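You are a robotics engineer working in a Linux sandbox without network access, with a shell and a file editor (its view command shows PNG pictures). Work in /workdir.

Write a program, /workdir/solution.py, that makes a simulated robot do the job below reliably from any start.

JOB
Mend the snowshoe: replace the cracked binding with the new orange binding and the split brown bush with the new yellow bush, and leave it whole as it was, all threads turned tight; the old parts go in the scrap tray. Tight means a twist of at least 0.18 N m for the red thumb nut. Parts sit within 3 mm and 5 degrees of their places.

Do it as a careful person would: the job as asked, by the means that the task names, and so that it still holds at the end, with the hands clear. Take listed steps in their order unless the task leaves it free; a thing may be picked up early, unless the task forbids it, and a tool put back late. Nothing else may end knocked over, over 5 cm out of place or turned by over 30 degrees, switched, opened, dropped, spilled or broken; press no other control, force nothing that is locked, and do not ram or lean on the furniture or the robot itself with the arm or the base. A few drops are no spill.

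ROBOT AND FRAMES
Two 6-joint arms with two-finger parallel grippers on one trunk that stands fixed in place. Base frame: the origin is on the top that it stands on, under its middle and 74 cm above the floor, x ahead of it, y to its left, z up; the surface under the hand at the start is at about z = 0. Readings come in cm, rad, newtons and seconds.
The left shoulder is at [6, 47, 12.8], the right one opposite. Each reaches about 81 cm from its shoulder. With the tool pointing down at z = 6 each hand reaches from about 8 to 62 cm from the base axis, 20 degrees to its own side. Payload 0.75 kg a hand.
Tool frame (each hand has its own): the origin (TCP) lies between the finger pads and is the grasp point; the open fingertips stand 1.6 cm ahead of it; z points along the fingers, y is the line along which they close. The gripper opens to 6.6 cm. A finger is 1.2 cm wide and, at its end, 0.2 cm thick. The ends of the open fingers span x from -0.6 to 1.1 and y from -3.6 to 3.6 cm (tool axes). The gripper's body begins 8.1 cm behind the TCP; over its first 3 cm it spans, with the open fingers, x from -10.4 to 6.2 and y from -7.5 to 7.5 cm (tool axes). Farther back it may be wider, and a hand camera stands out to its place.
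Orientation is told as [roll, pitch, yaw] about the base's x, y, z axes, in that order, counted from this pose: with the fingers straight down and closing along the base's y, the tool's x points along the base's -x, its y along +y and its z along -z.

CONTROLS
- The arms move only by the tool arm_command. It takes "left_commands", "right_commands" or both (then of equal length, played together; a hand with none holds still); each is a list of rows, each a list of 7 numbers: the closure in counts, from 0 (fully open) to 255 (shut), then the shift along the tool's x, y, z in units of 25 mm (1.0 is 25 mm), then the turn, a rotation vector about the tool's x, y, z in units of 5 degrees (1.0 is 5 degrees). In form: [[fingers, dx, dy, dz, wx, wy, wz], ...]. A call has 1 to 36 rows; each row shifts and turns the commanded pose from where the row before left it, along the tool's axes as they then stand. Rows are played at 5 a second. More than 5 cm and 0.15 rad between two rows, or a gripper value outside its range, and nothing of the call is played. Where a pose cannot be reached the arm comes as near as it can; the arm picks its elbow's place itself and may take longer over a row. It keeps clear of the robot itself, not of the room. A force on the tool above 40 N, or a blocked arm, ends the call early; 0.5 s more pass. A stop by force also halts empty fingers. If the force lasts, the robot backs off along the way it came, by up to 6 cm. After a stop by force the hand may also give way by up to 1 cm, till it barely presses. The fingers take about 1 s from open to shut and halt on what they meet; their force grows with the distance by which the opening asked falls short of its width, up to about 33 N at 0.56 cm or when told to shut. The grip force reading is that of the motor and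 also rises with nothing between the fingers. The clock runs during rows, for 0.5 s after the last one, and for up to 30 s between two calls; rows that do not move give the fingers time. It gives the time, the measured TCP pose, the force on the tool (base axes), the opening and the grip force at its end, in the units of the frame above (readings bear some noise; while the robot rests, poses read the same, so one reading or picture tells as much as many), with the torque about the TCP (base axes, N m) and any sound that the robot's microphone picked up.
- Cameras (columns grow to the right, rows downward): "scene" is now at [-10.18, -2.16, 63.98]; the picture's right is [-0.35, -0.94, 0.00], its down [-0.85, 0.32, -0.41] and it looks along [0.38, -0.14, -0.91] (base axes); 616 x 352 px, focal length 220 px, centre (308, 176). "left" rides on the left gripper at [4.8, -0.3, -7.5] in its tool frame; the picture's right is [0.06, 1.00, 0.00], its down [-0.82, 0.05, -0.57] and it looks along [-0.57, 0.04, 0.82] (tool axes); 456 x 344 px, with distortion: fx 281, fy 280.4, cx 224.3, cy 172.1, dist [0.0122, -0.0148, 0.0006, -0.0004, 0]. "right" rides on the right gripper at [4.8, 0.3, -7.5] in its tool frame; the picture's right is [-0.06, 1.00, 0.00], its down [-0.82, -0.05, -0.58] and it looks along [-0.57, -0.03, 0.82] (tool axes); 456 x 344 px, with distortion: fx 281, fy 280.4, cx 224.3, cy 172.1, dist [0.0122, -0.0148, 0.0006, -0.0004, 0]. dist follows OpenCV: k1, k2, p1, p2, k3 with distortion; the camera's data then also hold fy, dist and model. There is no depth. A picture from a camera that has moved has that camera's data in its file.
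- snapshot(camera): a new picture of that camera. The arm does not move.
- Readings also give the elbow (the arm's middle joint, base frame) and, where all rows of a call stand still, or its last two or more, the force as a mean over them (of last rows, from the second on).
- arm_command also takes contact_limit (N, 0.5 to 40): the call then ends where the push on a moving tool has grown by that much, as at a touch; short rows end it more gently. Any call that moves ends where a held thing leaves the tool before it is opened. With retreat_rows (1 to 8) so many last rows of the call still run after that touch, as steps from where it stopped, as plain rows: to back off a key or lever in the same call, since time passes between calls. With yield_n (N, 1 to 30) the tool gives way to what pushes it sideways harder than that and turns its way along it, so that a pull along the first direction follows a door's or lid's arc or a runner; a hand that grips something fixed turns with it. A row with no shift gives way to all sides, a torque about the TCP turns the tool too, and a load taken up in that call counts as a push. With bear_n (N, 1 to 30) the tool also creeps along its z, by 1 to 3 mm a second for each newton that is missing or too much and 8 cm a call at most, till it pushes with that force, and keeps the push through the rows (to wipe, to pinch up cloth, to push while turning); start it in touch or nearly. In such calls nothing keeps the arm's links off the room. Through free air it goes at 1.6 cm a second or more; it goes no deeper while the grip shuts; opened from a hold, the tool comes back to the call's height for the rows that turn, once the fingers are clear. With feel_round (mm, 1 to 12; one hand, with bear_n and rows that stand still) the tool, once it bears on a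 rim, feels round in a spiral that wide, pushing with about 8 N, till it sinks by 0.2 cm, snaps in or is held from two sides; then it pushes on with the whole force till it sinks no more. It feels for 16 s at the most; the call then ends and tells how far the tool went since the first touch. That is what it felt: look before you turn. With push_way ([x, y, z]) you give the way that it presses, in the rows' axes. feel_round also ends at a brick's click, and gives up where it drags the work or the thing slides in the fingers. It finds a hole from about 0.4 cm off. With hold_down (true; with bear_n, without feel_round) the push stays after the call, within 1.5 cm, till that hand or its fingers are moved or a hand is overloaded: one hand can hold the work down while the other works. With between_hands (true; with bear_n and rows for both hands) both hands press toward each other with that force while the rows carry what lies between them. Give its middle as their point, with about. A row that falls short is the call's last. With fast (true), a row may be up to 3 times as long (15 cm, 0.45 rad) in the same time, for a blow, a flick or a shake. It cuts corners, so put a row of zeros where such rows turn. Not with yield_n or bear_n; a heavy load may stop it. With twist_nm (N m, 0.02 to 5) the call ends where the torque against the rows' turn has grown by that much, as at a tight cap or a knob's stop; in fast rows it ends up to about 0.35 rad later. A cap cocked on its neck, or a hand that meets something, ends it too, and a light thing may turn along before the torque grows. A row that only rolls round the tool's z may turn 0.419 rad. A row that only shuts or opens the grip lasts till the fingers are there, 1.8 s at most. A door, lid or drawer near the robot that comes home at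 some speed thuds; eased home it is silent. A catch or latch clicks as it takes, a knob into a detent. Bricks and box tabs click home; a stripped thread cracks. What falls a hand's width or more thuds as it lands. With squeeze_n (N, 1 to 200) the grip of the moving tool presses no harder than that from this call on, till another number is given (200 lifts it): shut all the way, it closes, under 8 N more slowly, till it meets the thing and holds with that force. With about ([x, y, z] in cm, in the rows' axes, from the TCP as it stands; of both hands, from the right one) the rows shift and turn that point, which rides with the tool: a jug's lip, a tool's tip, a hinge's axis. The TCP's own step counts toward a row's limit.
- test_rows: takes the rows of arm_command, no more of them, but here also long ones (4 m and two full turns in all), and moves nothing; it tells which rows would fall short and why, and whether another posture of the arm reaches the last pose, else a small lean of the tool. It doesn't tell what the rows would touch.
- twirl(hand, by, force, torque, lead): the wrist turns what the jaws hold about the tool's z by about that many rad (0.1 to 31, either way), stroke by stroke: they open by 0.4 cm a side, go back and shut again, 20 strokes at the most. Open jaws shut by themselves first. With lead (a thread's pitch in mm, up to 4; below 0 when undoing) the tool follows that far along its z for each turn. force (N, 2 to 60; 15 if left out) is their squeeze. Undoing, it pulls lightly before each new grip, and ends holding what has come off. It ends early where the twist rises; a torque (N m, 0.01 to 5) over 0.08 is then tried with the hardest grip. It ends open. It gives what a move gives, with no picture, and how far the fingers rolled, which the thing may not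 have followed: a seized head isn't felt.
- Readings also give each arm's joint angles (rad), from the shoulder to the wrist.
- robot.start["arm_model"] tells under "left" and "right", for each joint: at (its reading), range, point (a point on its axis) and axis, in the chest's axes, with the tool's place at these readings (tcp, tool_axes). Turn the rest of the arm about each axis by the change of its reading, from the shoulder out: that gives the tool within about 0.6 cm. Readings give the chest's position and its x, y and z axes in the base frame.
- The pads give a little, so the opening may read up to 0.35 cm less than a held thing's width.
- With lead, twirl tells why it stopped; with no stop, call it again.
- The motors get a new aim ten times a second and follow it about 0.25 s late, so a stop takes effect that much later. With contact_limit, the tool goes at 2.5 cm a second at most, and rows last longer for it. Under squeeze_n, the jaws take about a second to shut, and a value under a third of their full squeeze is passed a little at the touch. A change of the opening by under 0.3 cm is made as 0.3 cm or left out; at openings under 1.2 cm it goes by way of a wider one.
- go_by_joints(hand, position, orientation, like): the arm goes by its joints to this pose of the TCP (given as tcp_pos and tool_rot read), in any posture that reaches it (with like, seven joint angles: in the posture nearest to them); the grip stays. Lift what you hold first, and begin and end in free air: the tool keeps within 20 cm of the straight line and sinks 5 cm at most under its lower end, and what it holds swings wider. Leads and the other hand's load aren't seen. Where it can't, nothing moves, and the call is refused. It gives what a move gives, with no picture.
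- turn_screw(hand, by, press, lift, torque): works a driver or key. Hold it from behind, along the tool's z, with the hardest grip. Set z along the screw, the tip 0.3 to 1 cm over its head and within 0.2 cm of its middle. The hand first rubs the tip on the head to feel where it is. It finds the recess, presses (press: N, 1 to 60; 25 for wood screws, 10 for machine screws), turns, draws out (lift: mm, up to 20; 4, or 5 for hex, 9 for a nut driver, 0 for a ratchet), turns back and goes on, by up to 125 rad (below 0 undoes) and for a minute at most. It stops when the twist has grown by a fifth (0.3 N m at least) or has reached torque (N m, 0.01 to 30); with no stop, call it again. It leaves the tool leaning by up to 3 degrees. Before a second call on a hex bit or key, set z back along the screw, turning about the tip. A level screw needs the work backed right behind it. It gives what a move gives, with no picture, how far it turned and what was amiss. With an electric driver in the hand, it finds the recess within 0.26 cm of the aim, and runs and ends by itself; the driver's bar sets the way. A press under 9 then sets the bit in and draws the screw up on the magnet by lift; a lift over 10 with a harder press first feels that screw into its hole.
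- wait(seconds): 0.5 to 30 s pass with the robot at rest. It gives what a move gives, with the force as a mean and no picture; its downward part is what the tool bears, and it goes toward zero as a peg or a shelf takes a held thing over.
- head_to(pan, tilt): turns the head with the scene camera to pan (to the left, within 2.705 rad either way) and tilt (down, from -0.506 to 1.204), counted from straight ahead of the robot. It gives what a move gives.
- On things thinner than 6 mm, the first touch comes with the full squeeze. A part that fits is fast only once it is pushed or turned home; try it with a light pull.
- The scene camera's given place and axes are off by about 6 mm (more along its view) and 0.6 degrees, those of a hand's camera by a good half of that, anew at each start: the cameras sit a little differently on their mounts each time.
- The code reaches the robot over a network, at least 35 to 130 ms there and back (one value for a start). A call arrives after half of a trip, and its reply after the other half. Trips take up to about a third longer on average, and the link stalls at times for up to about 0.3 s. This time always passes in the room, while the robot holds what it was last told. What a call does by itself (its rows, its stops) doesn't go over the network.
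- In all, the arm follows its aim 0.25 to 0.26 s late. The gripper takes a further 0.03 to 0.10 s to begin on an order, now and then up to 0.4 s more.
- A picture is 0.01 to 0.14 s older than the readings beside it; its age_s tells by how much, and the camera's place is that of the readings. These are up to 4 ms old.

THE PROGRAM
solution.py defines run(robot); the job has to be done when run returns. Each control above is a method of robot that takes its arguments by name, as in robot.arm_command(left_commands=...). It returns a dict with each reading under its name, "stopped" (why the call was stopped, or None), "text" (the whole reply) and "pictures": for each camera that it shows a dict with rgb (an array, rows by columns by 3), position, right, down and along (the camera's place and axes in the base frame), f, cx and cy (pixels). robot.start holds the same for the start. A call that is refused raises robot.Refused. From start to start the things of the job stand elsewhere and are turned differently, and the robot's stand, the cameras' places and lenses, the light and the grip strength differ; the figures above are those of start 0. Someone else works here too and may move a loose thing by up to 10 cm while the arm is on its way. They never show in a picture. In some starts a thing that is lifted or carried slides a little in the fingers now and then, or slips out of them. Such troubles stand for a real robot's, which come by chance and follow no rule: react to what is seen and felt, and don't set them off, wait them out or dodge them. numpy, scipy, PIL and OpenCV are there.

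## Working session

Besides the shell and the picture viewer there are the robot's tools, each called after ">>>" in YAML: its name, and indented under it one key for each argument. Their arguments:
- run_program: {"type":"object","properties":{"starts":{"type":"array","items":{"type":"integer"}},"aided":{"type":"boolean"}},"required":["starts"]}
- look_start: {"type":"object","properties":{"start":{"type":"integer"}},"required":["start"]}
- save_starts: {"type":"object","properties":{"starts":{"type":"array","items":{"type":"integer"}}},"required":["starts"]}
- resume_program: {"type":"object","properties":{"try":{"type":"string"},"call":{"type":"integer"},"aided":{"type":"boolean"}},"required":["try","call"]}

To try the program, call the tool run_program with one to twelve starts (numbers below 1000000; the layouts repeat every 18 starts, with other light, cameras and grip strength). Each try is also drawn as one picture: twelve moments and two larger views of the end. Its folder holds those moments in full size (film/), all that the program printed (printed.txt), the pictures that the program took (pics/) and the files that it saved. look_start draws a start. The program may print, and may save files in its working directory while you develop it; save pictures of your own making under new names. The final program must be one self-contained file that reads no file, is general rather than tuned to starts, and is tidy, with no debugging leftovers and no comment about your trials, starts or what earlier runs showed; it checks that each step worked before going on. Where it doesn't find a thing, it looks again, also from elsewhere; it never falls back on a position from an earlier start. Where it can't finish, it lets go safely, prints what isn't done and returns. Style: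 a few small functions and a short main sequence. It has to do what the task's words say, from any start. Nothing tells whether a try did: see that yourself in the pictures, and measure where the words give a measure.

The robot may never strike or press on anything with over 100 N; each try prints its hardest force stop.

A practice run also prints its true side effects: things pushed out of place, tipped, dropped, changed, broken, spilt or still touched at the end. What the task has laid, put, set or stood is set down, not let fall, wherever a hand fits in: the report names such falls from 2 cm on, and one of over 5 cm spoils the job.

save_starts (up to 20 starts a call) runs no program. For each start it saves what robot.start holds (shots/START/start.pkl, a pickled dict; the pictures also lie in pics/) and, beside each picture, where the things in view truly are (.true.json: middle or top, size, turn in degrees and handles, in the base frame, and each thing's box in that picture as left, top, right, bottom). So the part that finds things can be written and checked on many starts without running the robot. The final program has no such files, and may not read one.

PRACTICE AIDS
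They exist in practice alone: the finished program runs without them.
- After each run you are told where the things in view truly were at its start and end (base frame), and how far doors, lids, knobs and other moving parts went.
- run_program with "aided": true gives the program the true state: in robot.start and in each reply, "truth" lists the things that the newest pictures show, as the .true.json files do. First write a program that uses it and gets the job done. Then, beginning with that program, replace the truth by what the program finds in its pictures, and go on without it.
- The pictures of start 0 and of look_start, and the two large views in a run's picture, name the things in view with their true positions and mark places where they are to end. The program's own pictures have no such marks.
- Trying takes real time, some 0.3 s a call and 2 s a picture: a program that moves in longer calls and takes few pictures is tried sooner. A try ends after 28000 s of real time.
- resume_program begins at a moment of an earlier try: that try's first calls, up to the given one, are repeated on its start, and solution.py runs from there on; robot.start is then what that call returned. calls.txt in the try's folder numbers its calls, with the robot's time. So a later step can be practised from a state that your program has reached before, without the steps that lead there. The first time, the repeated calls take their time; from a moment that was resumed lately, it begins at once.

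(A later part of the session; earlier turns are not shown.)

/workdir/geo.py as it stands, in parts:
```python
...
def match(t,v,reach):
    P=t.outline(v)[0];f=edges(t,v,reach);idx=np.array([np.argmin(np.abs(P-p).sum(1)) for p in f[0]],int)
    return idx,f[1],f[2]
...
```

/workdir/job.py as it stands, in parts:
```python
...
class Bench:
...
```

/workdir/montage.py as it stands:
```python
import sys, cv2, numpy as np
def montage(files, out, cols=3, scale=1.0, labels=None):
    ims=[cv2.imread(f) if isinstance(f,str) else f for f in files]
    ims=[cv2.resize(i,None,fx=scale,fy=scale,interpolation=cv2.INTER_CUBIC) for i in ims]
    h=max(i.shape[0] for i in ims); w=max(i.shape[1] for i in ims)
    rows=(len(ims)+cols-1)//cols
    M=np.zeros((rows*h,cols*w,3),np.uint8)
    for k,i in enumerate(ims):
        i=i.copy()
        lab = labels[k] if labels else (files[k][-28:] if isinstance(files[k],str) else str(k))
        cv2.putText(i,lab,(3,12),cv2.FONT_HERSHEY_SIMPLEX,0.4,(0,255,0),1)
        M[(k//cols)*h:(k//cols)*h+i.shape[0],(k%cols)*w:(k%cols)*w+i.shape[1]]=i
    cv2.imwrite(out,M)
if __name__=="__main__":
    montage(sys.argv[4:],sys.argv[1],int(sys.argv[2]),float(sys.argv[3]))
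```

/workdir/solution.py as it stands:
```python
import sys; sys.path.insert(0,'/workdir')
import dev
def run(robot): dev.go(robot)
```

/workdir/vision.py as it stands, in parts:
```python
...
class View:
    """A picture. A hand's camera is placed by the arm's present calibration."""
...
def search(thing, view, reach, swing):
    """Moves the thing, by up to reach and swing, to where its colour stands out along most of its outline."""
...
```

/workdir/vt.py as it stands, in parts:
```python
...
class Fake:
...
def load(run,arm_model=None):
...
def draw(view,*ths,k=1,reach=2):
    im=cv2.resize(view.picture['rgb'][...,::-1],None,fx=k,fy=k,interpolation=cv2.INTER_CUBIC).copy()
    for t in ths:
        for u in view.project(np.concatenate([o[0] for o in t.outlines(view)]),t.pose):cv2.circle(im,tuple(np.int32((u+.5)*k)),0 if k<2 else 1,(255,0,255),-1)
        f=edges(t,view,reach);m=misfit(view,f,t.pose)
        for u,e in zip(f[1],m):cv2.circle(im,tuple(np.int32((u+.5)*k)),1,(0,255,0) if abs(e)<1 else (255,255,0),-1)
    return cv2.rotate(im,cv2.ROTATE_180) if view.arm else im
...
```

```bash
cd /workdir && cat dev.py && cat lg.sh stub.sh summ.py && python3 summ.py 022 && ls runs | tail -30
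```

```text
"""Dev harness: runs job steps with a log file, checkpoints and truth comparisons."""
import pickle, traceback, functools, copy
import job, vision, core
from job import *
np.set_printoptions(precision=2, suppress=True, linewidth=250)
class Log:
    def __init__(s, robot, n=0):
        s.r=robot; s.start=robot.start; s.Refused=robot.Refused; s.n=n; s.t=robot.start['time_s']; s.log=[]; s.truth=[]; s.f=open('log.txt','w'); s.depth=0; s.views=[]
    def say(s,*a): print(f'{s.n:4d} {s.t:6.1f}','  '*s.depth,*a,file=s.f,flush=True)
    def __getattr__(s,n):
        if n.startswith('__'): raise AttributeError(n)
        def f(**k):
            r=getattr(s.r,n)(**k); s.n+=1; s.t=r.get('time_s',s.t)
            if 'truth' in r: tr=r['truth']; s.truth=[t for t in (tr if isinstance(tr,list) else tr['things']) if 'centre' in t]
            s.log.append((s.n,n,k,{a:b for a,b in r.items() if a!='pictures'}))
            for l in r['text'].split('\n'):
                if n!='snapshot' and l and not l.startswith(('time_s','left_','right_','chest','head','left joints allow','right joints allow')): s.say('!!',l[:200])
            return r
        return f
NAMES={'snowshoe':('blue snowshoe',4.6,None),'orange binding':('orange binding',3.5,2.7),'cracked binding':('cracked binding',3.5,2.7),'scrap tray':('scrap tray',0,None),'nut':('red thumb nut',0,.75),'new bush':('yellow bush',0,.6),'sound bush':('yellow bush',0,.6),'split bush':('brown bush',0,.6)}
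def true_pose(R,thing):
    n,off,h=NAMES[thing.name];c=[t for t in R.truth if n in t['name']]
    if not c: return None
    t=min(c,key=lambda t:span(np.array(t['centre']),thing.pose));y=np.radians(t['yaw']+90)
    return np.r_[np.array(t['centre'][:2])-off*np.array([-np.sin(y),np.cos(y)]),0 if h is None else t['centre'][2]-h,np.radians(t.get('tilt',0)),0,y]
def hand(a):
    p,r=a.pose;x=a.reply
    return f"{a.side[0]} {p} tilt{np.round(np.degrees(r[:2,2]),1)} q5={a.q[5]:.2f} e={np.round(1000*(a.aim-a.q)).astype(int)} Fz={x[a.side+'_contact_force'][2]} Tz={x[a.side+'_ft_torque'][2]} gap={a.gap}"
def instrument(R,bench):
    def wrap(mod,name,after=None,enter=True):
        f=getattr(mod,name)
        @functools.wraps(f)
        def g(*a,**k):
            if enter: R.say(name,*[x.name if isinstance(x,Thing) else x.side if isinstance(x,Arm) else np.round(x,2) for x in a if isinstance(x,(Thing,Arm,np.ndarray))]);R.depth+=1
            try: out=f(*a,**k)
            except Exception as e:
                if enter: R.say('raised',repr(e))
                raise
            finally: R.depth-=enter
            if after: after(out,*a,**k)
            return out
        setattr(mod,name,g)
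    def fitted(out,t,views,*a,**k):
        p=true_pose(R,t);v=views[0];v.arm and R.views.append((R.n,v.arm.side,v.q,v.arm.gap,v.arm.offset.copy(),v.arm.mount.copy(),t.name,t.pose.copy(),out,bench.shoe.pose.copy(),R.truth))
        R.say(f'fit {t.name} {out:.2f}',t.pose[:3],np.round(np.degrees(t.pose[3:]),1),'' if p is None else f'err {np.round(10*(t.pose-p)[:3],1)} truetilt {np.degrees(p[3]):.0f}')
    for n in 'survey find sight_shoe calibrate grasp set_down slip_on scrap mount pin_shoe drag_shoe unscrew tighten park put_aside'.split(): wrap(job,n)
    wrap(job,'fit',fitted,False)
    wrap(job,'search',lambda out,t,v,reach,sw: (reach>1 or out<.3) and R.say(f'search {t.name} r{reach} {out:.2f}',t.pose[[0,1,5]]),False)
    wrap(job,'adjust',lambda out,*a: R.say(f'adjust {out:.2f}',bench.shoe.pose[[0,1,5]]),False)
    wrap(Arm,'move',lambda out,a,p,*x,**k: R.say('mv',hand(a),'miss',np.round(10*(a.pose[0]-p),1)),False)
    wrap(Arm,'roll',lambda out,a,*x,**k: R.say('roll',hand(a)),False)
    wrap(Arm,'jaws',lambda out,a,c,**k: c==255 and R.say('shut',hand(a)),False)
def state(b):
    i=b.things.index
    return copy.deepcopy(dict(arms=[{k:(i(v) if k=='load' and v else v) for k,v in a.__dict__.items() if k not in('robot','other')} for a in b.arms],poses=[t.pose for t in b.things],seats={i(t):s for t,s in b.seats.items()},mounted=[i(t) for t in b.mounted],home=b.shoe_home))
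def restore(b,s):
    for a,d in zip(b.arms,s['arms']): a.__dict__.update(d)
    for t,p in zip(b.things,s['poses']): t.pose=p
    b.seats={b.things[i]:x for i,x in s['seats'].items()};b.mounted={b.things[i] for i in s['mounted']};b.shoe_home=s['home']
def go(robot,first=0,last=99,source=None,extra=None):
    n=0
    if source:
        n,s,model=pickle.load(open(f'/workdir/runs/{source}/ck{first}.pkl','rb'));robot.start.setdefault('arm_model',model)
    R=Log(robot,n);b=Bench(R)
    if source: restore(b,s)
    instrument(R,b);marks=[]
    try:
        for k,step in list(enumerate(job.STEPS))[first:last]:
            pickle.dump((R.n,state(b),robot.start['arm_model']),open(f'ck{k}.pkl','wb'));R.say('=====',k,step.__name__);marks.append(f'{k}@{R.n}')
            step(b)
        if extra: extra(b,R)
        print('done',R.n,R.t,*marks)
    except Exception as e:
        print('FAILED',R.n,R.t,repr(e),*marks);R.say(traceback.format_exc())
    try:
        if last==99: clear_hands(b)
    finally: pickle.dump((R.log,R.views),open('log.pkl','wb'))
#!/bin/bash
# lg.sh run from to [filter-out regex] : compact log between call numbers
awk -v a=$2 -v b=$3 '$1>=a && $1<=b' runs/$1/log.txt | grep -Ev "${4:-zzzz}" | sed -E 's/^ *([0-9]+) +[0-9.]+ /\1/; s/  +/ /g; s/\[ /[/g; s/ \]/]/g; s/ truetilt 0//' | cut -c1-${5:-150}
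#!/bin/bash
# stub.sh "args for dev.go"
printf "import sys; sys.path.insert(0,'/workdir')\nimport dev\ndef run(robot): dev.go(robot$1)\n" > /workdir/solution.py
import re,sys,glob,numpy as np
for d in sorted(glob.glob(f'runs/{sys.argv[1]}*')):
    L=open(d+'/log.txt').read().split('\n');out=[];ins=[];cur=None;tw=[];gaps=[];sc=[];t=None
    for l in L:
        m=re.match(r'\s*(\d+) +[\d.]+ ( *)(.*)',l)
        if not m: continue
        n,dep,x=int(m[1]),len(m[2]),m[3]
        if cur and dep<=cur[0]: ins.append(f'{cur[1]}x{cur[2]//2}');cur=None
        if x.startswith('slip_on'): cur=[dep,'',0]
        elif cur and x.startswith('fit'): cur[2]+=1;cur[1]=x.split()[1]
        if x.startswith('raised') and not(out and out[-1].endswith(x[7:])): out.append(f'{n} {x[7:]}')
        if x.startswith('!!'):
            if 'torque grew' in x: t=[];tw.append(t)
            else: out.append(f'{n} {x[3:90]}')
        elif t is not None:
            if x.startswith('roll'): t.append((float(re.search(r'q5=(\S+)',x)[1]),float(re.search(r'Tz=(\S+)',x)[1]),int(re.search(r'(\S+)\] Fz',x)[1])))
            if x.startswith(('sight','=====')): t=None
        if x.startswith('adjust'): sc.append(x.split()[1])
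    print(d[5:],'cal',sc[-1:] and sc[-1],len(sc),'| ins',' '.join(ins))
    for t in tw: print('   twist at',t[0][0],'+%.2f'%(t[-1][0]-t[0][0]),' '.join(f'{b:.2f}/{c}' for a,b,c in t[1:]))
    for o in out: print('   !',o)
022_start0 cal 0.28 13 | ins orangex1 newx1 soundx1 nutx1 nutx1
   twist at 0.43 +0.58 0.19/35 0.05/30 0.12/34 0.15/37 0.21/39 0.42/49 0.37/49 0.33/51 0.45/52
   twist at 0.45 +0.58 0.13/29 0.12/26 0.19/28 0.18/31 0.28/35 0.30/35 0.33/39 0.45/44 0.39/45
022_start10 cal 0.19 13 | ins orangex2 newx1 soundx1 nutx1 nutx1
   twist at 0.43 +0.44 0.15/35 0.20/36 0.27/42 0.33/42 0.34/47 0.42/49 0.41/51
   twist at 0.36 +0.58 0.23/36 0.04/18 0.03/19 0.17/33 0.25/33 0.29/40 0.43/43 0.40/41 0.45/47
022_start2 cal 0.34 13 | ins orangex1 newx1 soundx1 nutx1 nutx1
   twist at 0.36 +0.73 0.23/33 0.28/31 0.27/29 0.20/18 0.09/14 0.09/21 0.24/31 0.24/31 0.35/37 0.39/39 0.49/40
   twist at 0.33 +0.17 0.42/39 0.41/33 0.47/36
   ! 318 Missed('the new bush is not under the hand')
022_start5 cal 0.22 13 | ins orangex1 newx1 soundx1 nutx1 nutx1
   twist at 0.36 +0.36 0.22/44 0.24/53 0.34/55 0.38/54 0.42/58 0.43/57
   twist at 0.73 +0.15 0.33/54 0.40/54 0.48/60
   ! 472 Missed('the nut is not under the hand')
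022_start6 cal 0.20 13 | ins orangex1 newx1 soundx3 nutx13 nutx1 nutx1
   twist at 0.27 +0.17 0.31/28 0.42/36 0.45/42
   twist at 0.36 +0.38 0.19/30 0.27/29 0.27/28 0.43/34 0.35/36 0.43/41
   ! 470 Missed('the nut does not go over the studs')
022_start7 cal 0.24 13 | ins orangex1 newx1 soundx13 soundx1 nutx1 nutx1
   twist at 0.41 +0.65 0.25/40 0.28/40 0.23/35 0.13/33 0.04/26 0.04/29 0.29/39 0.31/47 0.40/47 0.44/47
   twist at 0.07 +0.36 0.29/38 0.31/45 0.36/51 0.33/47 0.45/56 0.50/53
   ! 216 Missed('the jaws did not shut on the sound bush')
   ! 475 Missed('the sound bush does not go over the studs')
022_start8 cal 0.25 13 | ins orangex1 newx1 soundx13 nutx13 nutx13 nutx13 nutx1 nutx13 nutx1
   twist at 0.55 +0.49 0.38/66 0.42/69 0.09/52 0.26/57 0.12/47 0.21/49 0.66/83 0.50/79
   twist at 0.47 +0.30 0.25/31 0.32/27 0.37/38 0.40/39 0.45/42
   ! 536 Missed('the nut does not go over the studs')
022_start9 cal 0.29 13 | ins orangex1 newx1 soundx1 nutx1 nutx1
   twist at 0.7 +0.17 0.49/44 0.50/43 0.53/40
   twist at 0.26 +0.22 0.30/54 0.37/63 0.44/66 0.51/63
   ! 327 Missed('the new bush is not under the hand')
017_start16
017_start2
017_start3
017_start6
017_start8
018_start17
018_start3
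018_start4
019_start0
019_start12
019_start17
019_start3
019_start4
019_start8
020_start0
020_start17
020_start3
020_start4
021_start1
021_start17
021_start3
021_start4
022_start0
022_start10
022_start2
022_start5
022_start6
022_start7
022_start8
022_start9
```

```bash
cd /workdir && ./lg.sh 022_start8 440 640 | cut -c1-170 | head -150
```

```text
442 mv r [38.52 -14.95 10.98] tilt[-5.6 3.8] q5=0.71 e=[-3 -35 -14 -1 8 3] Fz=-8.0 Tz=0.01 gap=4.49 miss [-0.5 -0.4 -0.2]
443 mv r [38.54 -14.84 11.08] tilt[-6.1 3.6] q5=0.72 e=[-2 2 -8 2 2 -2] Fz=-2.0 Tz=0.01 gap=4.49 miss [-0.3 0.6 0.8]
444 fit sound bush 0.80 [38.19 -14.87 2.27] [0.3 -0.3 -1.8] err [9.9 2.3 -2.3]
444 ===== 6 fit_and_tighten_nuts
444 mount nut
444 pin_shoe
444 sight_shoe right
445 mv r [24.31 -14.28 12.83] tilt[0.1 -0.1] q5=1.07 e=[2 -32 5 -2 -3 0] Fz=0.1 Tz=-0.03 gap=4.49 miss [0.6 0.2 -1.7]
447 fit snowshoe 0.18 [32.25 -14.25 0.03] [0. 0. -1.7] err [9.1 6.4 0.3]
447 grasp right nut
447 find right nut
448 mv r [14.49 -30.39 14.9] tilt[-0. -0.] q5=-0.02 e=[-2 -13 3 2 4 -5] Fz=1.9 Tz=0.06 gap=6.6 miss [-2.4 -0.4 -1.]
449 search nut r2.5 1.00 [18. -24.44 0.01]
449 fit nut 1.00 [18.02 -24.03 -0.16] [0.2 -0.2 0.3] err [9.2 4.7 -2.1]
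450 mv r [18.49 -24. 11.23] tilt[0.6 0.3] q5=1.05 e=[-1 3 -8 0 -5 6] Fz=-1.7 Tz=0.04 gap=6.6 miss [1.7 0.4 2.3]
452 mv r [18.32 -23.99 3.32] tilt[0.1 0.3] q5=1.06 e=[2 2 5 1 -5 -7] Fz=6.7 Tz=0.04 gap=4.49 miss [-0. 0.4 0.7]
453 fit nut 0.98 [17.94 -24.19 0.04] [0.2 -0.2 0.3] err [8.4 3.1 -0.1]
454 mv r [18.25 -24.15 2.] tilt[0.1 0.2] q5=1.05 e=[2 1 5 -3 -5 -4] Fz=7.8 Tz=-0.1 gap=4.49 miss [0.1 0.5 0.7]
455 shut r [18.25 -24.13 1.97] tilt[0.1 0.2] q5=1.05 e=[2 0 6 -3 -4 2] Fz=7.9 Tz=-0.11 gap=2.48
455 slip_on right [26.45 -14.09 4.28 0. 0. -0.03]
456 mv r [18.18 -24.21 10.95] tilt[-0.1 0.] q5=1.05 e=[2 -21 -10 -5 3 4] Fz=-8.9 Tz=0.0 gap=2.48 miss [-0.7 -0.8 -0.5]
457 mv r [26.87 -14.1 10.94] tilt[-0. -0.2] q5=1.01 e=[-1 1 -9 -2 3 -1] Fz=-2.7 Tz=0.03 gap=2.48 miss [1.1 -0.7 -0.6]
458 mv r [26.64 -13.93 7.61] tilt[-0.3 0.1] q5=1.02 e=[1 1 6 1 -4 -1] Fz=6.0 Tz=-0.02 gap=2.48 miss [-1.3 0.9 -0.3]
459 fit nut 0.73 [26.31 -14.03 5.7] [0.2 -0.5 -2.2] err [9.1 2.7 0.5] truetilt 1
460 mv r [26.81 -14.06 6.96] tilt[-0.7 -0.1] q5=1.00 e=[-2 4 4 3 -3 -3] Fz=5.0 Tz=0.0 gap=2.48 miss [0.2 -0.8 0.6]
461 mv r [26.8 -14.02 6.64] tilt[-0.6 0.1] q5=1.00 e=[3 14 6 3 -11 1] Fz=20.1 Tz=-0.11 gap=2.48 miss [0.1 -0.4 4.9]
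463 fit nut 0.80 [26.49 -13.91 4.72] [0.5 -1. -1.2] err [8.9 2.9 -0.3] truetilt 1
464 mv r [26.81 -14.01 7.64] tilt[-1.5 0.1] q5=0.98 e=[-2 -31 -9 2 3 0] Fz=-8.0 Tz=0.06 gap=2.48 miss [0. -0.1 0.4]
465 fit nut 0.76 [26.43 -14.1 5.73] [0. -0.1 -1.3] err [9.3 3. -0.2] truetilt 2
466 mv r [26.85 -13.93 6.88] tilt[-1.3 0.2] q5=0.99 e=[-3 2 4 4 -1 1] Fz=6.7 Tz=0.02 gap=2.48 miss [0.1 0.7 -0.3]
467 mv r [26.88 -13.98 6.63] tilt[-1.6 0.3] q5=0.98 e=[0 11 10 -1 -14 -1] Fz=11.9 Tz=-0.05 gap=2.48 miss [0.4 0.2 4.7]
469 fit nut 0.78 [26.57 -13.96 4.75] [0.4 -0.3 -1.5] err [8.7 2.4 0.] truetilt 2
470 mv r [26.97 -14.04 7.51] tilt[-1.7 0.2] q5=0.99 e=[-2 -31 -11 1 5 0] Fz=-9.0 Tz=0.0 gap=2.48 miss [0.4 -0.8 -0.7]
471 fit nut 0.76 [26.56 -14.12 5.66] [-0.2 0.1 -2.] err [8.6 2.8 0.1] truetilt 2
472 mv r [26.96 -14.05 6.9] tilt[-1.7 0.3] q5=0.98 e=[-1 2 6 2 -5 -2] Fz=4.8 Tz=-0.02 gap=2.48 miss [-0.1 -0.3 0.5]
473 mv r [26.99 -13.97 6.61] tilt[-1.5 0.5] q5=0.98 e=[-2 11 11 2 -15 3] Fz=19.7 Tz=-0.08 gap=2.48 miss [0.3 0.4 5.1]
475 fit nut 0.76 [26.75 -13.94 4.74] [0.7 -0.2 -1.6] err [8.5 2.6 -0.1] truetilt 2
476 mv r [26.94 -13.96 7.52] tilt[-1.5 0.4] q5=0.98 e=[3 -31 -10 -2 5 3] Fz=-9.2 Tz=0.04 gap=2.48 miss [0.6 -0.8 -0.7]
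477 fit nut 0.76 [26.53 -14.06 5.64] [-0.4 -0.4 -1.7] err [8.3 2.4 -0.1] truetilt 2
478 mv r [26.9 -13.79 6.91] tilt[-1.9 0.8] q5=0.98 e=[-2 1 7 2 -6 -4] Fz=6.3 Tz=0.02 gap=2.48 miss [-0.1 1. 0.4]
479 mv r [26.94 -13.83 6.63] tilt[-1.9 1.1] q5=0.97 e=[-1 10 13 0 -16 4] Fz=18.1 Tz=-0.16 gap=2.48 miss [0.4 0.6 5.]
481 fit nut 0.78 [26.57 -13.81 4.76] [0.5 0.1 -1.1] err [8.7 2.9 0.1] truetilt 2
482 mv r [26.75 -14.07 7.53] tilt[-1.8 1.2] q5=0.97 e=[4 -30 -12 -4 5 6] Fz=-8.4 Tz=0.01 gap=2.48 miss [0.2 -1.4 -0.4]
483 fit nut 0.80 [26.35 -14.11 5.63] [0.2 0.1 -1.6] err [8.5 2.9 -0.2] truetilt 2
484 mv r [26.74 -14.01 6.86] tilt[-1.9 0.8] q5=0.98 e=[2 1 6 -3 -5 4] Fz=4.5 Tz=-0.04 gap=2.48 miss [-0. -0.4 -0.4]
485 mv r [26.77 -13.89 6.62] tilt[-1.8 0.9] q5=0.98 e=[1 6 16 -2 -21 3] Fz=15.5 Tz=-0.11 gap=2.48 miss [0.3 0.7 4.7]
487 fit nut 0.78 [26.47 -13.82 4.77] [0.6 -0.3 -1.4] err [8.7 2.8 0.2] truetilt 1
488 mv r [26.8 -14.01 7.6] tilt[-1.4 0.7] q5=0.98 e=[-3 -32 -7 -1 3 2] Fz=-8.4 Tz=0.0 gap=2.48 miss [0.6 1. 0.3]
489 fit nut 0.78 [26.41 -14.06 5.71] [0.1 -0.3 -1.5] err [9.1 3.4 -0.4] truetilt 1
490 mv r [26.7 -14.06 6.84] tilt[-1.8 0.8] q5=0.98 e=[-2 2 5 1 -3 -2] Fz=2.3 Tz=0.05 gap=2.48 miss [-0.6 0.4 -0.5]
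491 mv r [26.81 -14.13 6.61] tilt[-1.5 0.6] q5=0.98 e=[-1 10 11 -1 -17 0] Fz=18.1 Tz=-0.16 gap=2.48 miss [0.6 -0.3 4.7]
493 fit nut 0.80 [26.48 -14.09 4.72] [0.5 -0.6 -1.4] err [8.8 3.1 -0.3] truetilt 1
494 mv r [26.83 -14.12 7.67] tilt[-1.8 0.6] q5=0.98 e=[-3 -31 -9 3 3 1] Fz=-8.0 Tz=0.1 gap=2.48 miss [-0.4 0. 0.4]
495 fit nut 0.80 [26.43 -14.18 5.79] [0. -0.2 -1.9] err [9.3 3.2 0.4] truetilt 2
496 mv r [26.88 -14.1 6.92] tilt[-1.8 0.7] q5=0.98 e=[-3 3 5 3 -3 -4] Fz=5.4 Tz=-0.11 gap=2.48 miss [-0.2 0.4 0.4]
497 mv r [26.93 -14.06 6.61] tilt[-2. 1.1] q5=0.97 e=[0 11 10 -3 -10 2] Fz=17.3 Tz=-0.15 gap=2.48 miss [0.4 0.9 4.8]
499 fit nut 0.80 [26.6 -14.04 4.74] [0.7 0.2 -1.5] err [9. 2.6 -0.1] truetilt 2
500 mv r [27.02 -14.06 7.59] tilt[-2.1 0.6] q5=0.97 e=[3 -32 -9 -5 3 5] Fz=-8.9 Tz=-0.03 gap=2.48 miss [-0.2 -0.2 0.]
501 fit nut 0.73 [26.62 -14.13 5.7] [0.2 0.3 -1.6] err [9.2 2.7 -0.5] truetilt 2
502 mv r [27.18 -14.08 6.92] tilt[-1.8 0.4] q5=0.97 e=[3 2 5 -3 -4 4] Fz=5.6 Tz=-0.07 gap=2.48 miss [1.1 -0.7 0.3]
503 mv r [27.13 -14.07 6.86] tilt[-1.8 0.4] q5=0.98 e=[3 2 4 -3 -4 3] Fz=6.1 Tz=-0.03 gap=2.48 miss [0.6 -0.6 -0.3]
504 mv r [27.09 -14.02 6.59] tilt[-1.2 0.4] q5=0.98 e=[-1 13 7 6 -10 -3] Fz=18.9 Tz=-0.08 gap=2.48 miss [0.3 -0.1 4.6]
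506 fit nut 0.78 [26.76 -13.91 4.73] [0.5 -0.6 -0.6] err [8.6 2.9 -0.2] truetilt 1
507 mv r [26.89 -13.87 7.44] tilt[-1.5 0.4] q5=0.98 e=[1 -31 -12 3 7 3] Fz=-9.1 Tz=0.15 gap=2.48 miss [-0.5 -0.3 -1.6]
508 fit nut 0.76 [26.5 -13.94 5.57] [-0.3 -0. -1.5] err [9. 2.6 0.2] truetilt 2
509 mv r [26.91 -13.78 6.89] tilt[-1.5 0.5] q5=0.98 e=[-3 1 7 3 -6 -3] Fz=5.4 Tz=0.02 gap=2.48 miss [-0.5 0.6 0.3]
510 mv r [26.9 -13.77 6.63] tilt[-1.4 0.7] q5=0.98 e=[-4 10 12 3 -17 -4] Fz=19.0 Tz=-0.1 gap=2.48 miss [-0.6 0.7 5.1]
512 fit nut 0.76 [26.62 -13.74 4.74] [0.5 -0.2 -1.3] err [9.2 2.6 -0.1] truetilt 1
513 mv r [26.78 -13.87 7.57] tilt[-1.3 0.8] q5=0.99 e=[2 -31 -11 -1 6 2] Fz=-7.9 Tz=0.01 gap=2.48 miss [0.4 -0.5 -0.1]
514 fit nut 0.78 [26.38 -13.95 5.71] [-0. -0.3 -1.8] err [8.8 2.5 -0.4] truetilt 1
515 mv r [26.67 -13.81 6.9] tilt[-1.7 0.7] q5=0.99 e=[-3 2 6 2 -6 -4] Fz=4.8 Tz=-0.03 gap=2.48 miss [-0.8 0.1 0.5]
516 mv r [26.74 -13.73 6.61] tilt[-1.7 1.1] q5=0.98 e=[-2 10 13 -1 -16 1] Fz=18.8 Tz=-0.11 gap=2.48 miss [-0.1 0.9 5.1]
518 fit nut 0.73 [26.45 -13.71 4.71] [0.3 -0.4 -1.2] err [9.5 2.9 -0.4] truetilt 1
519 mv r [26.6 -14.01 7.72] tilt[-1.8 1.2] q5=0.98 e=[-2 -31 -8 2 2 3] Fz=-9.3 Tz=0.14 gap=2.48 miss [0.1 0.4 1.1]
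520 fit nut 0.78 [26.22 -14.09 5.88] [0. -0.2 -1.6] err [9.2 3.1 0.3] truetilt 2
521 mv r [26.65 -14.01 6.79] tilt[-1.8 1.4] q5=0.97 e=[-2 2 4 2 -1 -3] Fz=6.5 Tz=0.05 gap=2.48 miss [0.3 0. -0.4]
522 mv r [26.65 -14.02 6.6] tilt[-1.8 1.4] q5=0.97 e=[2 12 9 3 -14 -4] Fz=17.3 Tz=-0.15 gap=2.48 miss [0.2 -0.1 5.1]
524 fit nut 0.78 [26.29 -13.9 4.74] [0.6 -0.4 -1.6] err [8.9 3. -0.1] truetilt 1
525 mv r [26.73 -14.22 7.5] tilt[-2.2 1.] q5=0.97 e=[-2 -32 -9 1 3 -2] Fz=-9.3 Tz=-0.01 gap=2.48 miss [-0.4 0. -0.8]
526 fit nut 0.71 [26.33 -14.28 5.66] [0. 0.2 -1.5] err [8.3 3.2 0.1] truetilt 2
527 mv r [26.78 -14.29 6.91] tilt[-1.8 1.3] q5=0.97 e=[3 4 3 -2 -1 3] Fz=6.1 Tz=-0.02 gap=2.48 miss [0.5 -0.7 0.6]
528 mv r [26.71 -14.15 6.62] tilt[-1.8 1.3] q5=0.97 e=[0 13 9 4 -12 -6] Fz=17.6 Tz=-0.14 gap=2.48 miss [-0.2 0.7 5.2]
530 fit nut 0.78 [26.33 -14.05 4.75] [0.6 -0.3 -1.2] err [8.3 2.5 0.] truetilt 1
531 mv r [26.97 -14.09 7.55] tilt[-2. 0.9] q5=0.97 e=[-3 -33 -7 -2 3 2] Fz=-8.4 Tz=0.01 gap=2.48 miss [-0.1 1.1 0.1]
532 fit nut 0.73 [26.57 -14.15 5.7] [-0.1 -0.1 -1.7] err [8.7 2.5 0.5] truetilt 1
533 mv r [26.92 -14.23 6.89] tilt[-1.9 1.1] q5=0.97 e=[-3 3 4 3 -3 -4] Fz=5.5 Tz=-0.02 gap=2.48 miss [-0.4 -0.2 0.4]
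534 mv r [26.94 -14.21 6.62] tilt[-2. 1.3] q5=0.96 e=[-2 13 9 1 -14 -5] Fz=14.8 Tz=-0.06 gap=2.48 miss [-0.2 0.1 5.2]
536 fit nut 0.76 [26.65 -14.14 4.75] [0.5 -0.2 -1.4] err [8.5 2.6 -0.] truetilt 1
536 raised Missed('the nut does not go over the studs')
536 put_aside right
536 set_down right [17.96 -23.82 0. 0. 0. -0.03]
537 mv r [27. -14.02 11.] tilt[-2. 1.6] q5=0.96 e=[-2 -32 -8 -3 2 4] Fz=-8.0 Tz=-0.02 gap=2.48 miss [-0.5 0.6 -0.]
538 mv r [18.31 -23.75 10.92] tilt[-2. 1.3] q5=1.04 e=[1 -21 4 -3 -2 2] Fz=0.9 Tz=-0.04 gap=2.48 miss [-0.7 0. -0.8]
539 mv r [18.45 -23.67 3.24] tilt[-1.9 1.3] q5=1.02 e=[2 2 6 3 -6 -3] Fz=7.0 Tz=0.02 gap=2.48 miss [0.7 0.8 1.8]
540 mv r [18.43 -23.68 1.86] tilt[-1.8 1.6] q5=1.01 e=[3 15 6 2 -12 3] Fz=19.2 Tz=0.01 gap=2.48 miss [0.5 0.7 4.]
543 pin_shoe
543 sight_shoe right
544 mv r [18.38 -23.66 10.96] tilt[-1.6 1.4] q5=1.04 e=[1 -21 -10 -2 5 2] Fz=-7.8 Tz=0.1 gap=4.57 miss [-0.3 0.1 -0.4]
545 mv r [24.3 -14.12 13.09] tilt[-0.2 0.] q5=1.07 e=[4 3 -10 -4 2 5] Fz=-3.1 Tz=0.03 gap=4.57 miss [0.5 -1. 0.9]
547 fit snowshoe 0.19 [32.28 -14.18 0.04] [0. 0. -1.7] err [9.4 7.2 0.4]
547 grasp right nut
547 find right nut
548 mv r [14.9 -30.03 14.81] tilt[0.2 -0.3] q5=-0.02 e=[2 -17 4 0 6 -4] Fz=0.4 Tz=0.04 gap=6.58 miss [0.9 -0.7 -1.9]
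549 search nut r2.5 1.00 [17.88 -23.46 -0.02]
549 fit nut 1.00 [18.13 -23.57 -0.13] [0.4 -0.2 -1.4] err [9.3 4.3 -1.8]
550 mv r [18.33 -23.47 11.17] tilt[0.1 0.9] q5=1.09 e=[-3 3 -9 0 -4 3] Fz=-0.2 Tz=-0.04 gap=6.58 miss [-0.9 1.2 1.7]
552 mv r [18.47 -23.61 3.3] tilt[0.3 0.4] q5=1.08 e=[-2 1 5 -1 -4 -2] Fz=6.6 Tz=-0.02 gap=4.57 miss [0.5 -0.2 0.2]
553 fit nut 0.98 [18.02 -23.74 0.03] [0.4 -0.2 -1.4] err [8.2 2.6 -0.2]
554 mv r [18.24 -23.66 1.9] tilt[0.4 0.3] q5=1.10 e=[-1 0 5 5 -4 -2] Fz=6.8 Tz=-0.03 gap=4.57 miss [-0.7 1.1 -0.3]
555 mv r [18.3 -23.76 1.82] tilt[0.2 0.6] q5=1.08 e=[-2 -22 3 1 2 -2] Fz=-3.6 Tz=-0.07 gap=4.57 miss [-0.1 0.1 -1.]
556 shut r [18.31 -23.78 1.82] tilt[0.2 0.6] q5=1.08 e=[-1 -21 3 2 2 0] Fz=0.2 Tz=-0.01 gap=2.47
556 slip_on right [26.48 -14.01 4.28 0. 0. -0.03]
557 mv r [18.33 -23.8 10.97] tilt[-0.3 0.5] q5=1.08 e=[5 -22 -9 -5 3 4] Fz=-9.5 Tz=0.01 gap=2.47 miss [0.2 -0.3 -0.3]
558 mv r [26.81 -14.07 11.12] tilt[0.1 0.5] q5=1.01 e=[-1 4 -11 -3 5 -3] Fz=-3.5 Tz=-0.03 gap=2.47 miss [0.3 -0.4 1.2]
559 mv r [26.81 -14.07 7.51] tilt[-0.2 -0.1] q5=1.01 e=[3 1 7 -3 -7 0] Fz=5.6 Tz=-0.06 gap=2.47 miss [0.3 -0.3 0.2]
560 fit nut 0.78 [26.5 -14.15 5.72] [0. -0.6 -1.6] err [9. 2.5 0.7] truetilt 1
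561 mv r [26.74 -13.94 6.64] tilt[-0.8 -0.2] q5=1.01 e=[-3 1 4 3 -3 -4] Fz=3.8 Tz=-0.01 gap=2.47 miss [-0.7 -0.1 -1.5]
562 mv r [26.8 -13.85 6.52] tilt[-0.7 0.1] q5=1.01 e=[-4 10 12 3 -15 -6] Fz=19.6 Tz=-0.07 gap=2.47 miss [-0.1 0.8 4.8]
564 fit nut 0.67 [26.64 -13.79 4.75] [0.7 -1. -1.2] err [8.4 3.1 -0.] truetilt 1
565 mv r [26.91 -13.88 7.65] tilt[-1.4 0.3] q5=0.99 e=[-1 -31 -8 2 3 4] Fz=-8.8 Tz=0.05 gap=2.47 miss [0.9 0.3 1.7]
566 fit nut 0.76 [26.57 -13.94 5.88] [-0.2 -0. -1.7] err [8.7 2.6 0.3] truetilt 2
567 mv r [26.85 -13.98 6.69] tilt[-1.4 0.3] q5=0.98 e=[-1 1 5 3 -4 -1] Fz=3.9 Tz=0.02 gap=2.47 miss [0.3 -0.2 -0.8]
568 mv r [26.92 -13.88 6.54] tilt[-1.2 0.7] q5=0.99 e=[3 10 12 2 -13 5] Fz=15.5 Tz=-0.07 gap=2.47 miss [1. 0.7 5.2]
570 fit nut 0.73 [26.61 -13.8 4.72] [0.6 -0.8 -1.5] err [9.1 3. -0.3] truetilt 1
571 mv r [26.82 -13.92 7.5] tilt[-1.8 0.3] q5=0.98 e=[-3 -32 -9 3 2 -4] Fz=-9.5 Tz=0.07 gap=2.47 miss [-1.2 0.2 0.2]
572 fit nut 0.76 [26.49 -14.02 5.74] [-0.3 -0.1 -1.6] err [8.9 2.8 -0.1] truetilt 2
573 mv r [26.86 -13.87 6.76] tilt[-1.8 0.6] q5=0.98 e=[-3 2 5 3 -3 -4] Fz=4.8 Tz=0.0 gap=2.47 miss [-0.7 0.6 0.]
574 mv r [26.93 -13.84 6.49] tilt[-1.6 1.1] q5=0.98 e=[-3 14 6 3 -6 -6] Fz=19.5 Tz=-0.1 gap=2.47 miss [-0.1 0.8 4.8]
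576 fit nut 0.76 [26.66 -13.86 4.73] [0.6 -0.1 -1.6] err [8.6 2.4 -0.2] truetilt 2
577 mv r [26.99 -13.84 7.45] tilt[-1.9 0.8] q5=0.98 e=[3 -33 -8 -3 3 3] Fz=-9.5 Tz=-0.01 gap=2.47 miss [1.1 -0. -0.2]
578 fit nut 0.71 [26.63 -13.93 5.69] [-0.2 0.3 -1.9] err [8.3 2.7 0.4] truetilt 2
579 mv r [26.94 -13.83 6.79] tilt[-1.5 1.2] q5=0.98 e=[3 3 5 -3 -3 -1] Fz=6.2 Tz=0.0 gap=2.47 miss [0.7 -0.2 0.3]
580 mv r [26.98 -13.83 6.54] tilt[-1.4 1.4] q5=0.98 e=[4 13 9 -2 -12 4] Fz=18.4 Tz=-0.02 gap=2.47 miss [1.1 -0.1 5.3]
582 fit nut 0.67 [26.69 -13.78 4.72] [0.5 -0.8 -1.2] err [8.9 2.2 -0.3] truetilt 1
583 mv r [26.65 -13.84 7.4] tilt[-1.9 1.2] q5=0.98 e=[0 -31 -11 2 6 3] Fz=-7.6 Tz=0.08 gap=2.47 miss [-0.8 0.2 -0.8]
584 fit nut 0.76 [26.31 -13.91 5.67] [0.2 0.1 -1.6] err [9.1 2.9 0.2] truetilt 2
585 mv r [26.74 -13.97 6.71] tilt[-1.6 1.] q5=0.98 e=[1 3 3 -1 -2 1] Fz=6.0 Tz=-0.03 gap=2.47 miss [0.3 -1. -0.2]
586 mv r [26.74 -13.84 6.5] tilt[-1.6 1.4] q5=0.97 e=[3 13 8 0 -11 7] Fz=12.7 Tz=-0.03 gap=2.47 miss [0.3 0.3 5.2]
588 fit nut 0.73 [26.4 -13.79 4.74] [0.6 -0.3 -0.8] err [9. 3.1 -0.1] truetilt 1
589 mv r [26.74 -13.98 7.52] tilt[-1.9 1.1] q5=0.98 e=[-2 -32 -8 -3 3 3] Fz=-7.9 Tz=-0.01 gap=2.47 miss [0.1 0.6 0.5]
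590 fit nut 0.78 [26.35 -14.04 5.73] [0.2 -0.1 -1.7] err [8.5 2.6 -0.2] truetilt 2
591 mv r [26.81 -14.02 6.81] tilt[-1.9 0.8] q5=0.98 e=[-2 1 6 -2 -5 -4] Fz=5.9 Tz=-0.04 gap=2.47 miss [0.4 0.1 0.2]
592 mv r [26.82 -13.97 6.49] tilt[-1.8 1.2] q5=0.97 e=[-2 11 9 3 -11 0] Fz=17.8 Tz=-0.06 gap=2.47 miss [0.5 0.5 4.5]
594 fit nut 0.78 [26.57 -13.92 4.73] [0.7 -0.3 -1.5] err [8.7 2.8 -0.2] truetilt 2
595 mv r [26.88 -14.09 7.44] tilt[-2. 1.1] q5=0.97 e=[2 -31 -10 -3 5 2] Fz=-8.6 Tz=0.0 gap=2.47 miss [0.2 -0.2 -0.3]
596 fit nut 0.76 [26.51 -14.16 5.67] [0.1 -0.1 -1.8] err [9.1 2.4 0.2] truetilt 2
597 mv r [26.79 -14.02 6.76] tilt[-2.3 1.] q5=0.96 e=[1 2 5 1 -5 0] Fz=4.5 Tz=-0.04 gap=2.47 miss [-1. 0.3 -0.1]
598 mv r [26.94 -14.02 6.49] tilt[-1.9 0.9] q5=0.97 e=[-3 8 14 1 -18 0] Fz=15.9 Tz=-0.11 gap=2.47 miss [0.6 0.3 4.7]
600 fit nut 0.78 [26.76 -13.97 4.73] [0.6 -0.4 -1.5] err [8.6 2.3 -0.2] truetilt 1
601 mv r [27.06 -13.97 7.42] tilt[-1.7 0.9] q5=0.98 e=[1 -32 -10 0 4 -1] Fz=-8.6 Tz=-0.01 gap=2.47 miss [0.2 -0.4 -0.4]
```

```bash
cd /workdir && cat > bias.py <<'E'
import re,sys,glob,numpy as np
np.set_printoptions(precision=1,suppress=True,linewidth=200)
for d in sorted(glob.glob(f'runs/{sys.argv[1]}*')):
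    shoe=None;out=[];wait=False;sh=[]
    for l in open(d+'/log.txt'):
        m=re.match(r'\s*(\d+) +[\d.]+ ( *)(.*)',l)
        if not m: continue
        x=m[3]
        e=re.search(r'err \[(.*?)\]',x)
        if e: e=np.array(e[1].split(),float)
        if x.startswith('fit snowshoe') and e is not None: shoe=e;share=x.split()[2]
        if x.startswith('slip_on'): wait=True
        elif wait and x.startswith('fit'): wait=False;out.append(f'{x.split()[1][:3]}{(shoe-e)[:2]}/{share}')
    print(d[5:],*out)
E
python3 bias.py 021; python3 bias.py 022; ls runs/022_start8/pics | wc -l; ls runs/022_start8/pics | sed -n 1,12p; cat vt.py | head -60
```

```text
021_start1 ora[ 0.  -0.6]/0.27 new[-0.4 -0.1]/0.26 sou[-0.1 -0.8]/0.28 nut[ 0.6 -1.2]/0.30 nut[0.4 0. ]/0.28
021_start17 ora[ 0.2 -1.4]/0.26 new[-0.2  0. ]/0.24 sou[-0.3 -1.3]/0.27 nut[ 0.2 -1. ]/0.25 nut[ 0.1 -1.7]/0.27
021_start3 ora[0.4 1.3]/0.28 new[ 0.  -0.6]/0.29 sou[-1.5 -0.1]/0.27 nut[-0.5  0.7]/0.29 nut[-0.4  0.4]/0.27
021_start4 ora[1.  0.6]/0.24 new[-0.2  0.6]/0.23 sou[-1.  -1.2]/0.24 nut[0.7 0.5]/0.24 nut[ 0.3 -0.7]/0.24
022_start0 ora[ 0.3 -0.1]/0.28 new[-0.8  0.4]/0.27 sou[-0.6 -1.6]/0.29 nut[-0.2  0.2]/0.28 nut[ 0.8 -1.1]/0.28
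022_start10 ora[-0.2 -1.1]/0.30 new[-0.2 -1.1]/0.30 sou[ 0.5 -0.9]/0.27 nut[ 0.2 -0.4]/0.28 nut[-0.9 -1.1]/0.30
022_start2 ora[ 1.2 -0.9]/0.24 new[-0.5 -1.3]/0.24 sou[-0.5  0. ]/0.24 nut[ 0.5 -1.4]/0.25 nut[ 0.1 -0.3]/0.25
022_start5 ora[ 0.5 -0.4]/0.32 new[-0.7 -1.7]/0.31 sou[-1.1 -0.1]/0.30 nut[ 0.4 -1. ]/0.30 nut[-0.4  0.6]/0.30
022_start6 ora[-1.1  0. ]/0.21 new[-0.5  0. ]/0.21 sou[-1.   0.3]/0.22 nut[-1.6  2. ]/0.19 nut[-0.8 -0.3]/0.23 nut[0.1 0.4]/0.22
022_start7 ora[-1.1  1.7]/0.26 new[-0.2  0.1]/0.28 sou[-1.   0.8]/0.27 sou[-0.6  1.7]/0.28 nut[0.1 0.9]/0.27 nut[-0.5  0.8]/0.27
022_start8 ora[-0.1  1.2]/0.26 new[-0.9  0.4]/0.27 sou[-0.5  2. ]/0.22 nut[0.  3.7]/0.18 nut[0.4 4.7]/0.19 nut[1.  7.9]/0.18 nut[0.8 0.3]/0.30 nut[-0.5  4.6]/0.23 nut[0.7 1.3]/0.28
022_start9 ora[0.  0.3]/0.24 new[-0.6 -0.7]/0.26 sou[-0.9  0.2]/0.22 nut[ 1.2 -1. ]/0.24 nut[0.3 0.1]/0.25
486
000_left.json
000_left.png
000_right.json
000_right.png
000_scene.json
000_scene.png
005_scene.json
005_scene.png
007_right.json
007_right.png
010_right.json
010_right.png
import pickle,glob,time
from vision import *
from devtools import things
from montage import montage
class Fake:
    def __init__(s,st):s.start=st
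def load(run,arm_model=None):
    log=pickle.load(open(f'runs/{run}/log.pkl','rb'));st=log[0][2]
    if arm_model:st=dict(arm_model,**st)
    A={h:Arm(Fake(st),h) for h in('left','right')};V=[];T={}
    for n,k,r in log:
        if n!='snapshot' and 'left_tcp_pos' in r:
            for a in A.values():a.read(r)
        now={}
        for t in things(r.get('truth',[])):
            if 'centre' in t:T.setdefault(t['name'],t);now.setdefault(t['name'],[]).append(t)
        if n=='snapshot':
            v=View(r['pictures'][k['camera']],A.get(k['camera']));v.truth=now;V.append(v)
    return A,V,T
def tpose(t,off=0,z=0):
    y=np.radians(t['yaw']+90);return np.r_[np.array(t['centre'][:2])-off*np.array([-np.sin(y),np.cos(y)]),z,0,0,y]
def draw(view,*ths,k=1,reach=2):
    im=cv2.resize(view.picture['rgb'][...,::-1],None,fx=k,fy=k,interpolation=cv2.INTER_CUBIC).copy()
    for t in ths:
        for u in view.project(np.concatenate([o[0] for o in t.outlines(view)]),t.pose):cv2.circle(im,tuple(np.int32((u+.5)*k)),0 if k<2 else 1,(255,0,255),-1)
        f=edges(t,view,reach);m=misfit(view,f,t.pose)
        for u,e in zip(f[1],m):cv2.circle(im,tuple(np.int32((u+.5)*k)),1,(0,255,0) if abs(e)<1 else (255,255,0),-1)
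    return cv2.rotate(im,cv2.ROTATE_180) if view.arm else im
R17=[f'017_start{s}' for s in(2,3,6,8,10,11,12,14,16)]
np.set_printoptions(precision=2,suppress=True,linewidth=220)
```

```bash
cd /workdir && cat > lv.py <<'E'
"""Rebuilds the logged views of a dev run: lv(run) -> list of (n, view, name, pose, share, shoe pose, truth)."""
import pickle,json,glob,os
from vt import *
from job import Bench
def lv(run,want=None):
    log,views=pickle.load(open(f'runs/{run}/log.pkl','rb'))
    model=pickle.load(open(sorted(glob.glob(f'runs/{run}/ck*.pkl'))[0],'rb'))[2]
    st=dict(log[0][3],arm_model=model);out=[]
    st.setdefault('chest position',[0,0,12.8])
    for n,side,q,gap,offset,mount,name,pose,share,shoe,truth in views:
        if want and not want(n,name): continue
        a=Arm(Fake(st),side);a.q,a.gap,a.offset,a.mount=q,gap,offset,mount
        f=f'runs/{run}/pics/{n:03d}_{side}'
        if not os.path.exists(f+'.png'): continue
        p=json.load(open(f+'.json'));p['rgb']=cv2.imread(f+'.png')[...,::-1].copy()
        out.append((n,View(p,a),name,pose,share,shoe,truth))
    return out
def bench_things():
    b=Bench(Fake(pickle.load(open(glob.glob('shots/*/start.pkl')[0],'rb'))));return {t.name:t for t in b.things}
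E
cat runs/022_start8/pics/447_right.json; cat montage.py; python3 - <<'E'
from lv import *
T=bench_things()
ims=[]
for n,v,name,pose,share,shoe,truth in lv('022_start8',lambda n,name:name=='snowshoe' and n>300):
    print(n,share,pose)
    if n in(447,):
        T[name].pose=pose;cv2.imwrite('a.png',draw(v,T[name],k=3))
E
```

```text
{"position": [33.31, -14.79, 14.84], "right": [-0.0155, 0.9984, -0.0543], "down": [0.8151, 0.0441, 0.5776], "along": [0.5791, -0.0353, -0.8145], "f": 281.0, "cx": 224.3, "cy": 172.1, "fy": 280.4, "dist": [0.0122, -0.0148, 0.0006, -0.0004, 0], "model": "radial", "age_s": 0.028}import sys, cv2, numpy as np
def montage(files, out, cols=3, scale=1.0, labels=None):
    ims=[cv2.imread(f) if isinstance(f,str) else f for f in files]
    ims=[cv2.resize(i,None,fx=scale,fy=scale,interpolation=cv2.INTER_CUBIC) for i in ims]
    h=max(i.shape[0] for i in ims); w=max(i.shape[1] for i in ims)
    rows=(len(ims)+cols-1)//cols
    M=np.zeros((rows*h,cols*w,3),np.uint8)
    for k,i in enumerate(ims):
        i=i.copy()
        lab = labels[k] if labels else (files[k][-28:] if isinstance(files[k],str) else str(k))
        cv2.putText(i,lab,(3,12),cv2.FONT_HERSHEY_SIMPLEX,0.4,(0,255,0),1)
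        M[(k//cols)*h:(k//cols)*h+i.shape[0],(k%cols)*w:(k%cols)*w+i.shape[1]]=i
    cv2.imwrite(out,M)
if __name__=="__main__":
    montage(sys.argv[4:],sys.argv[1],int(sys.argv[2]),float(sys.argv[3]))
447 0.18449197860962566 [ 32.25 -14.25   0.03   0.     0.    -0.03]
944 0.28342245989304815 [ 32.25 -14.75   0.03   0.     0.    -0.04]
1040 0.2647058823529412 [ 32.61 -14.79   0.01   0.     0.    -0.02]
```

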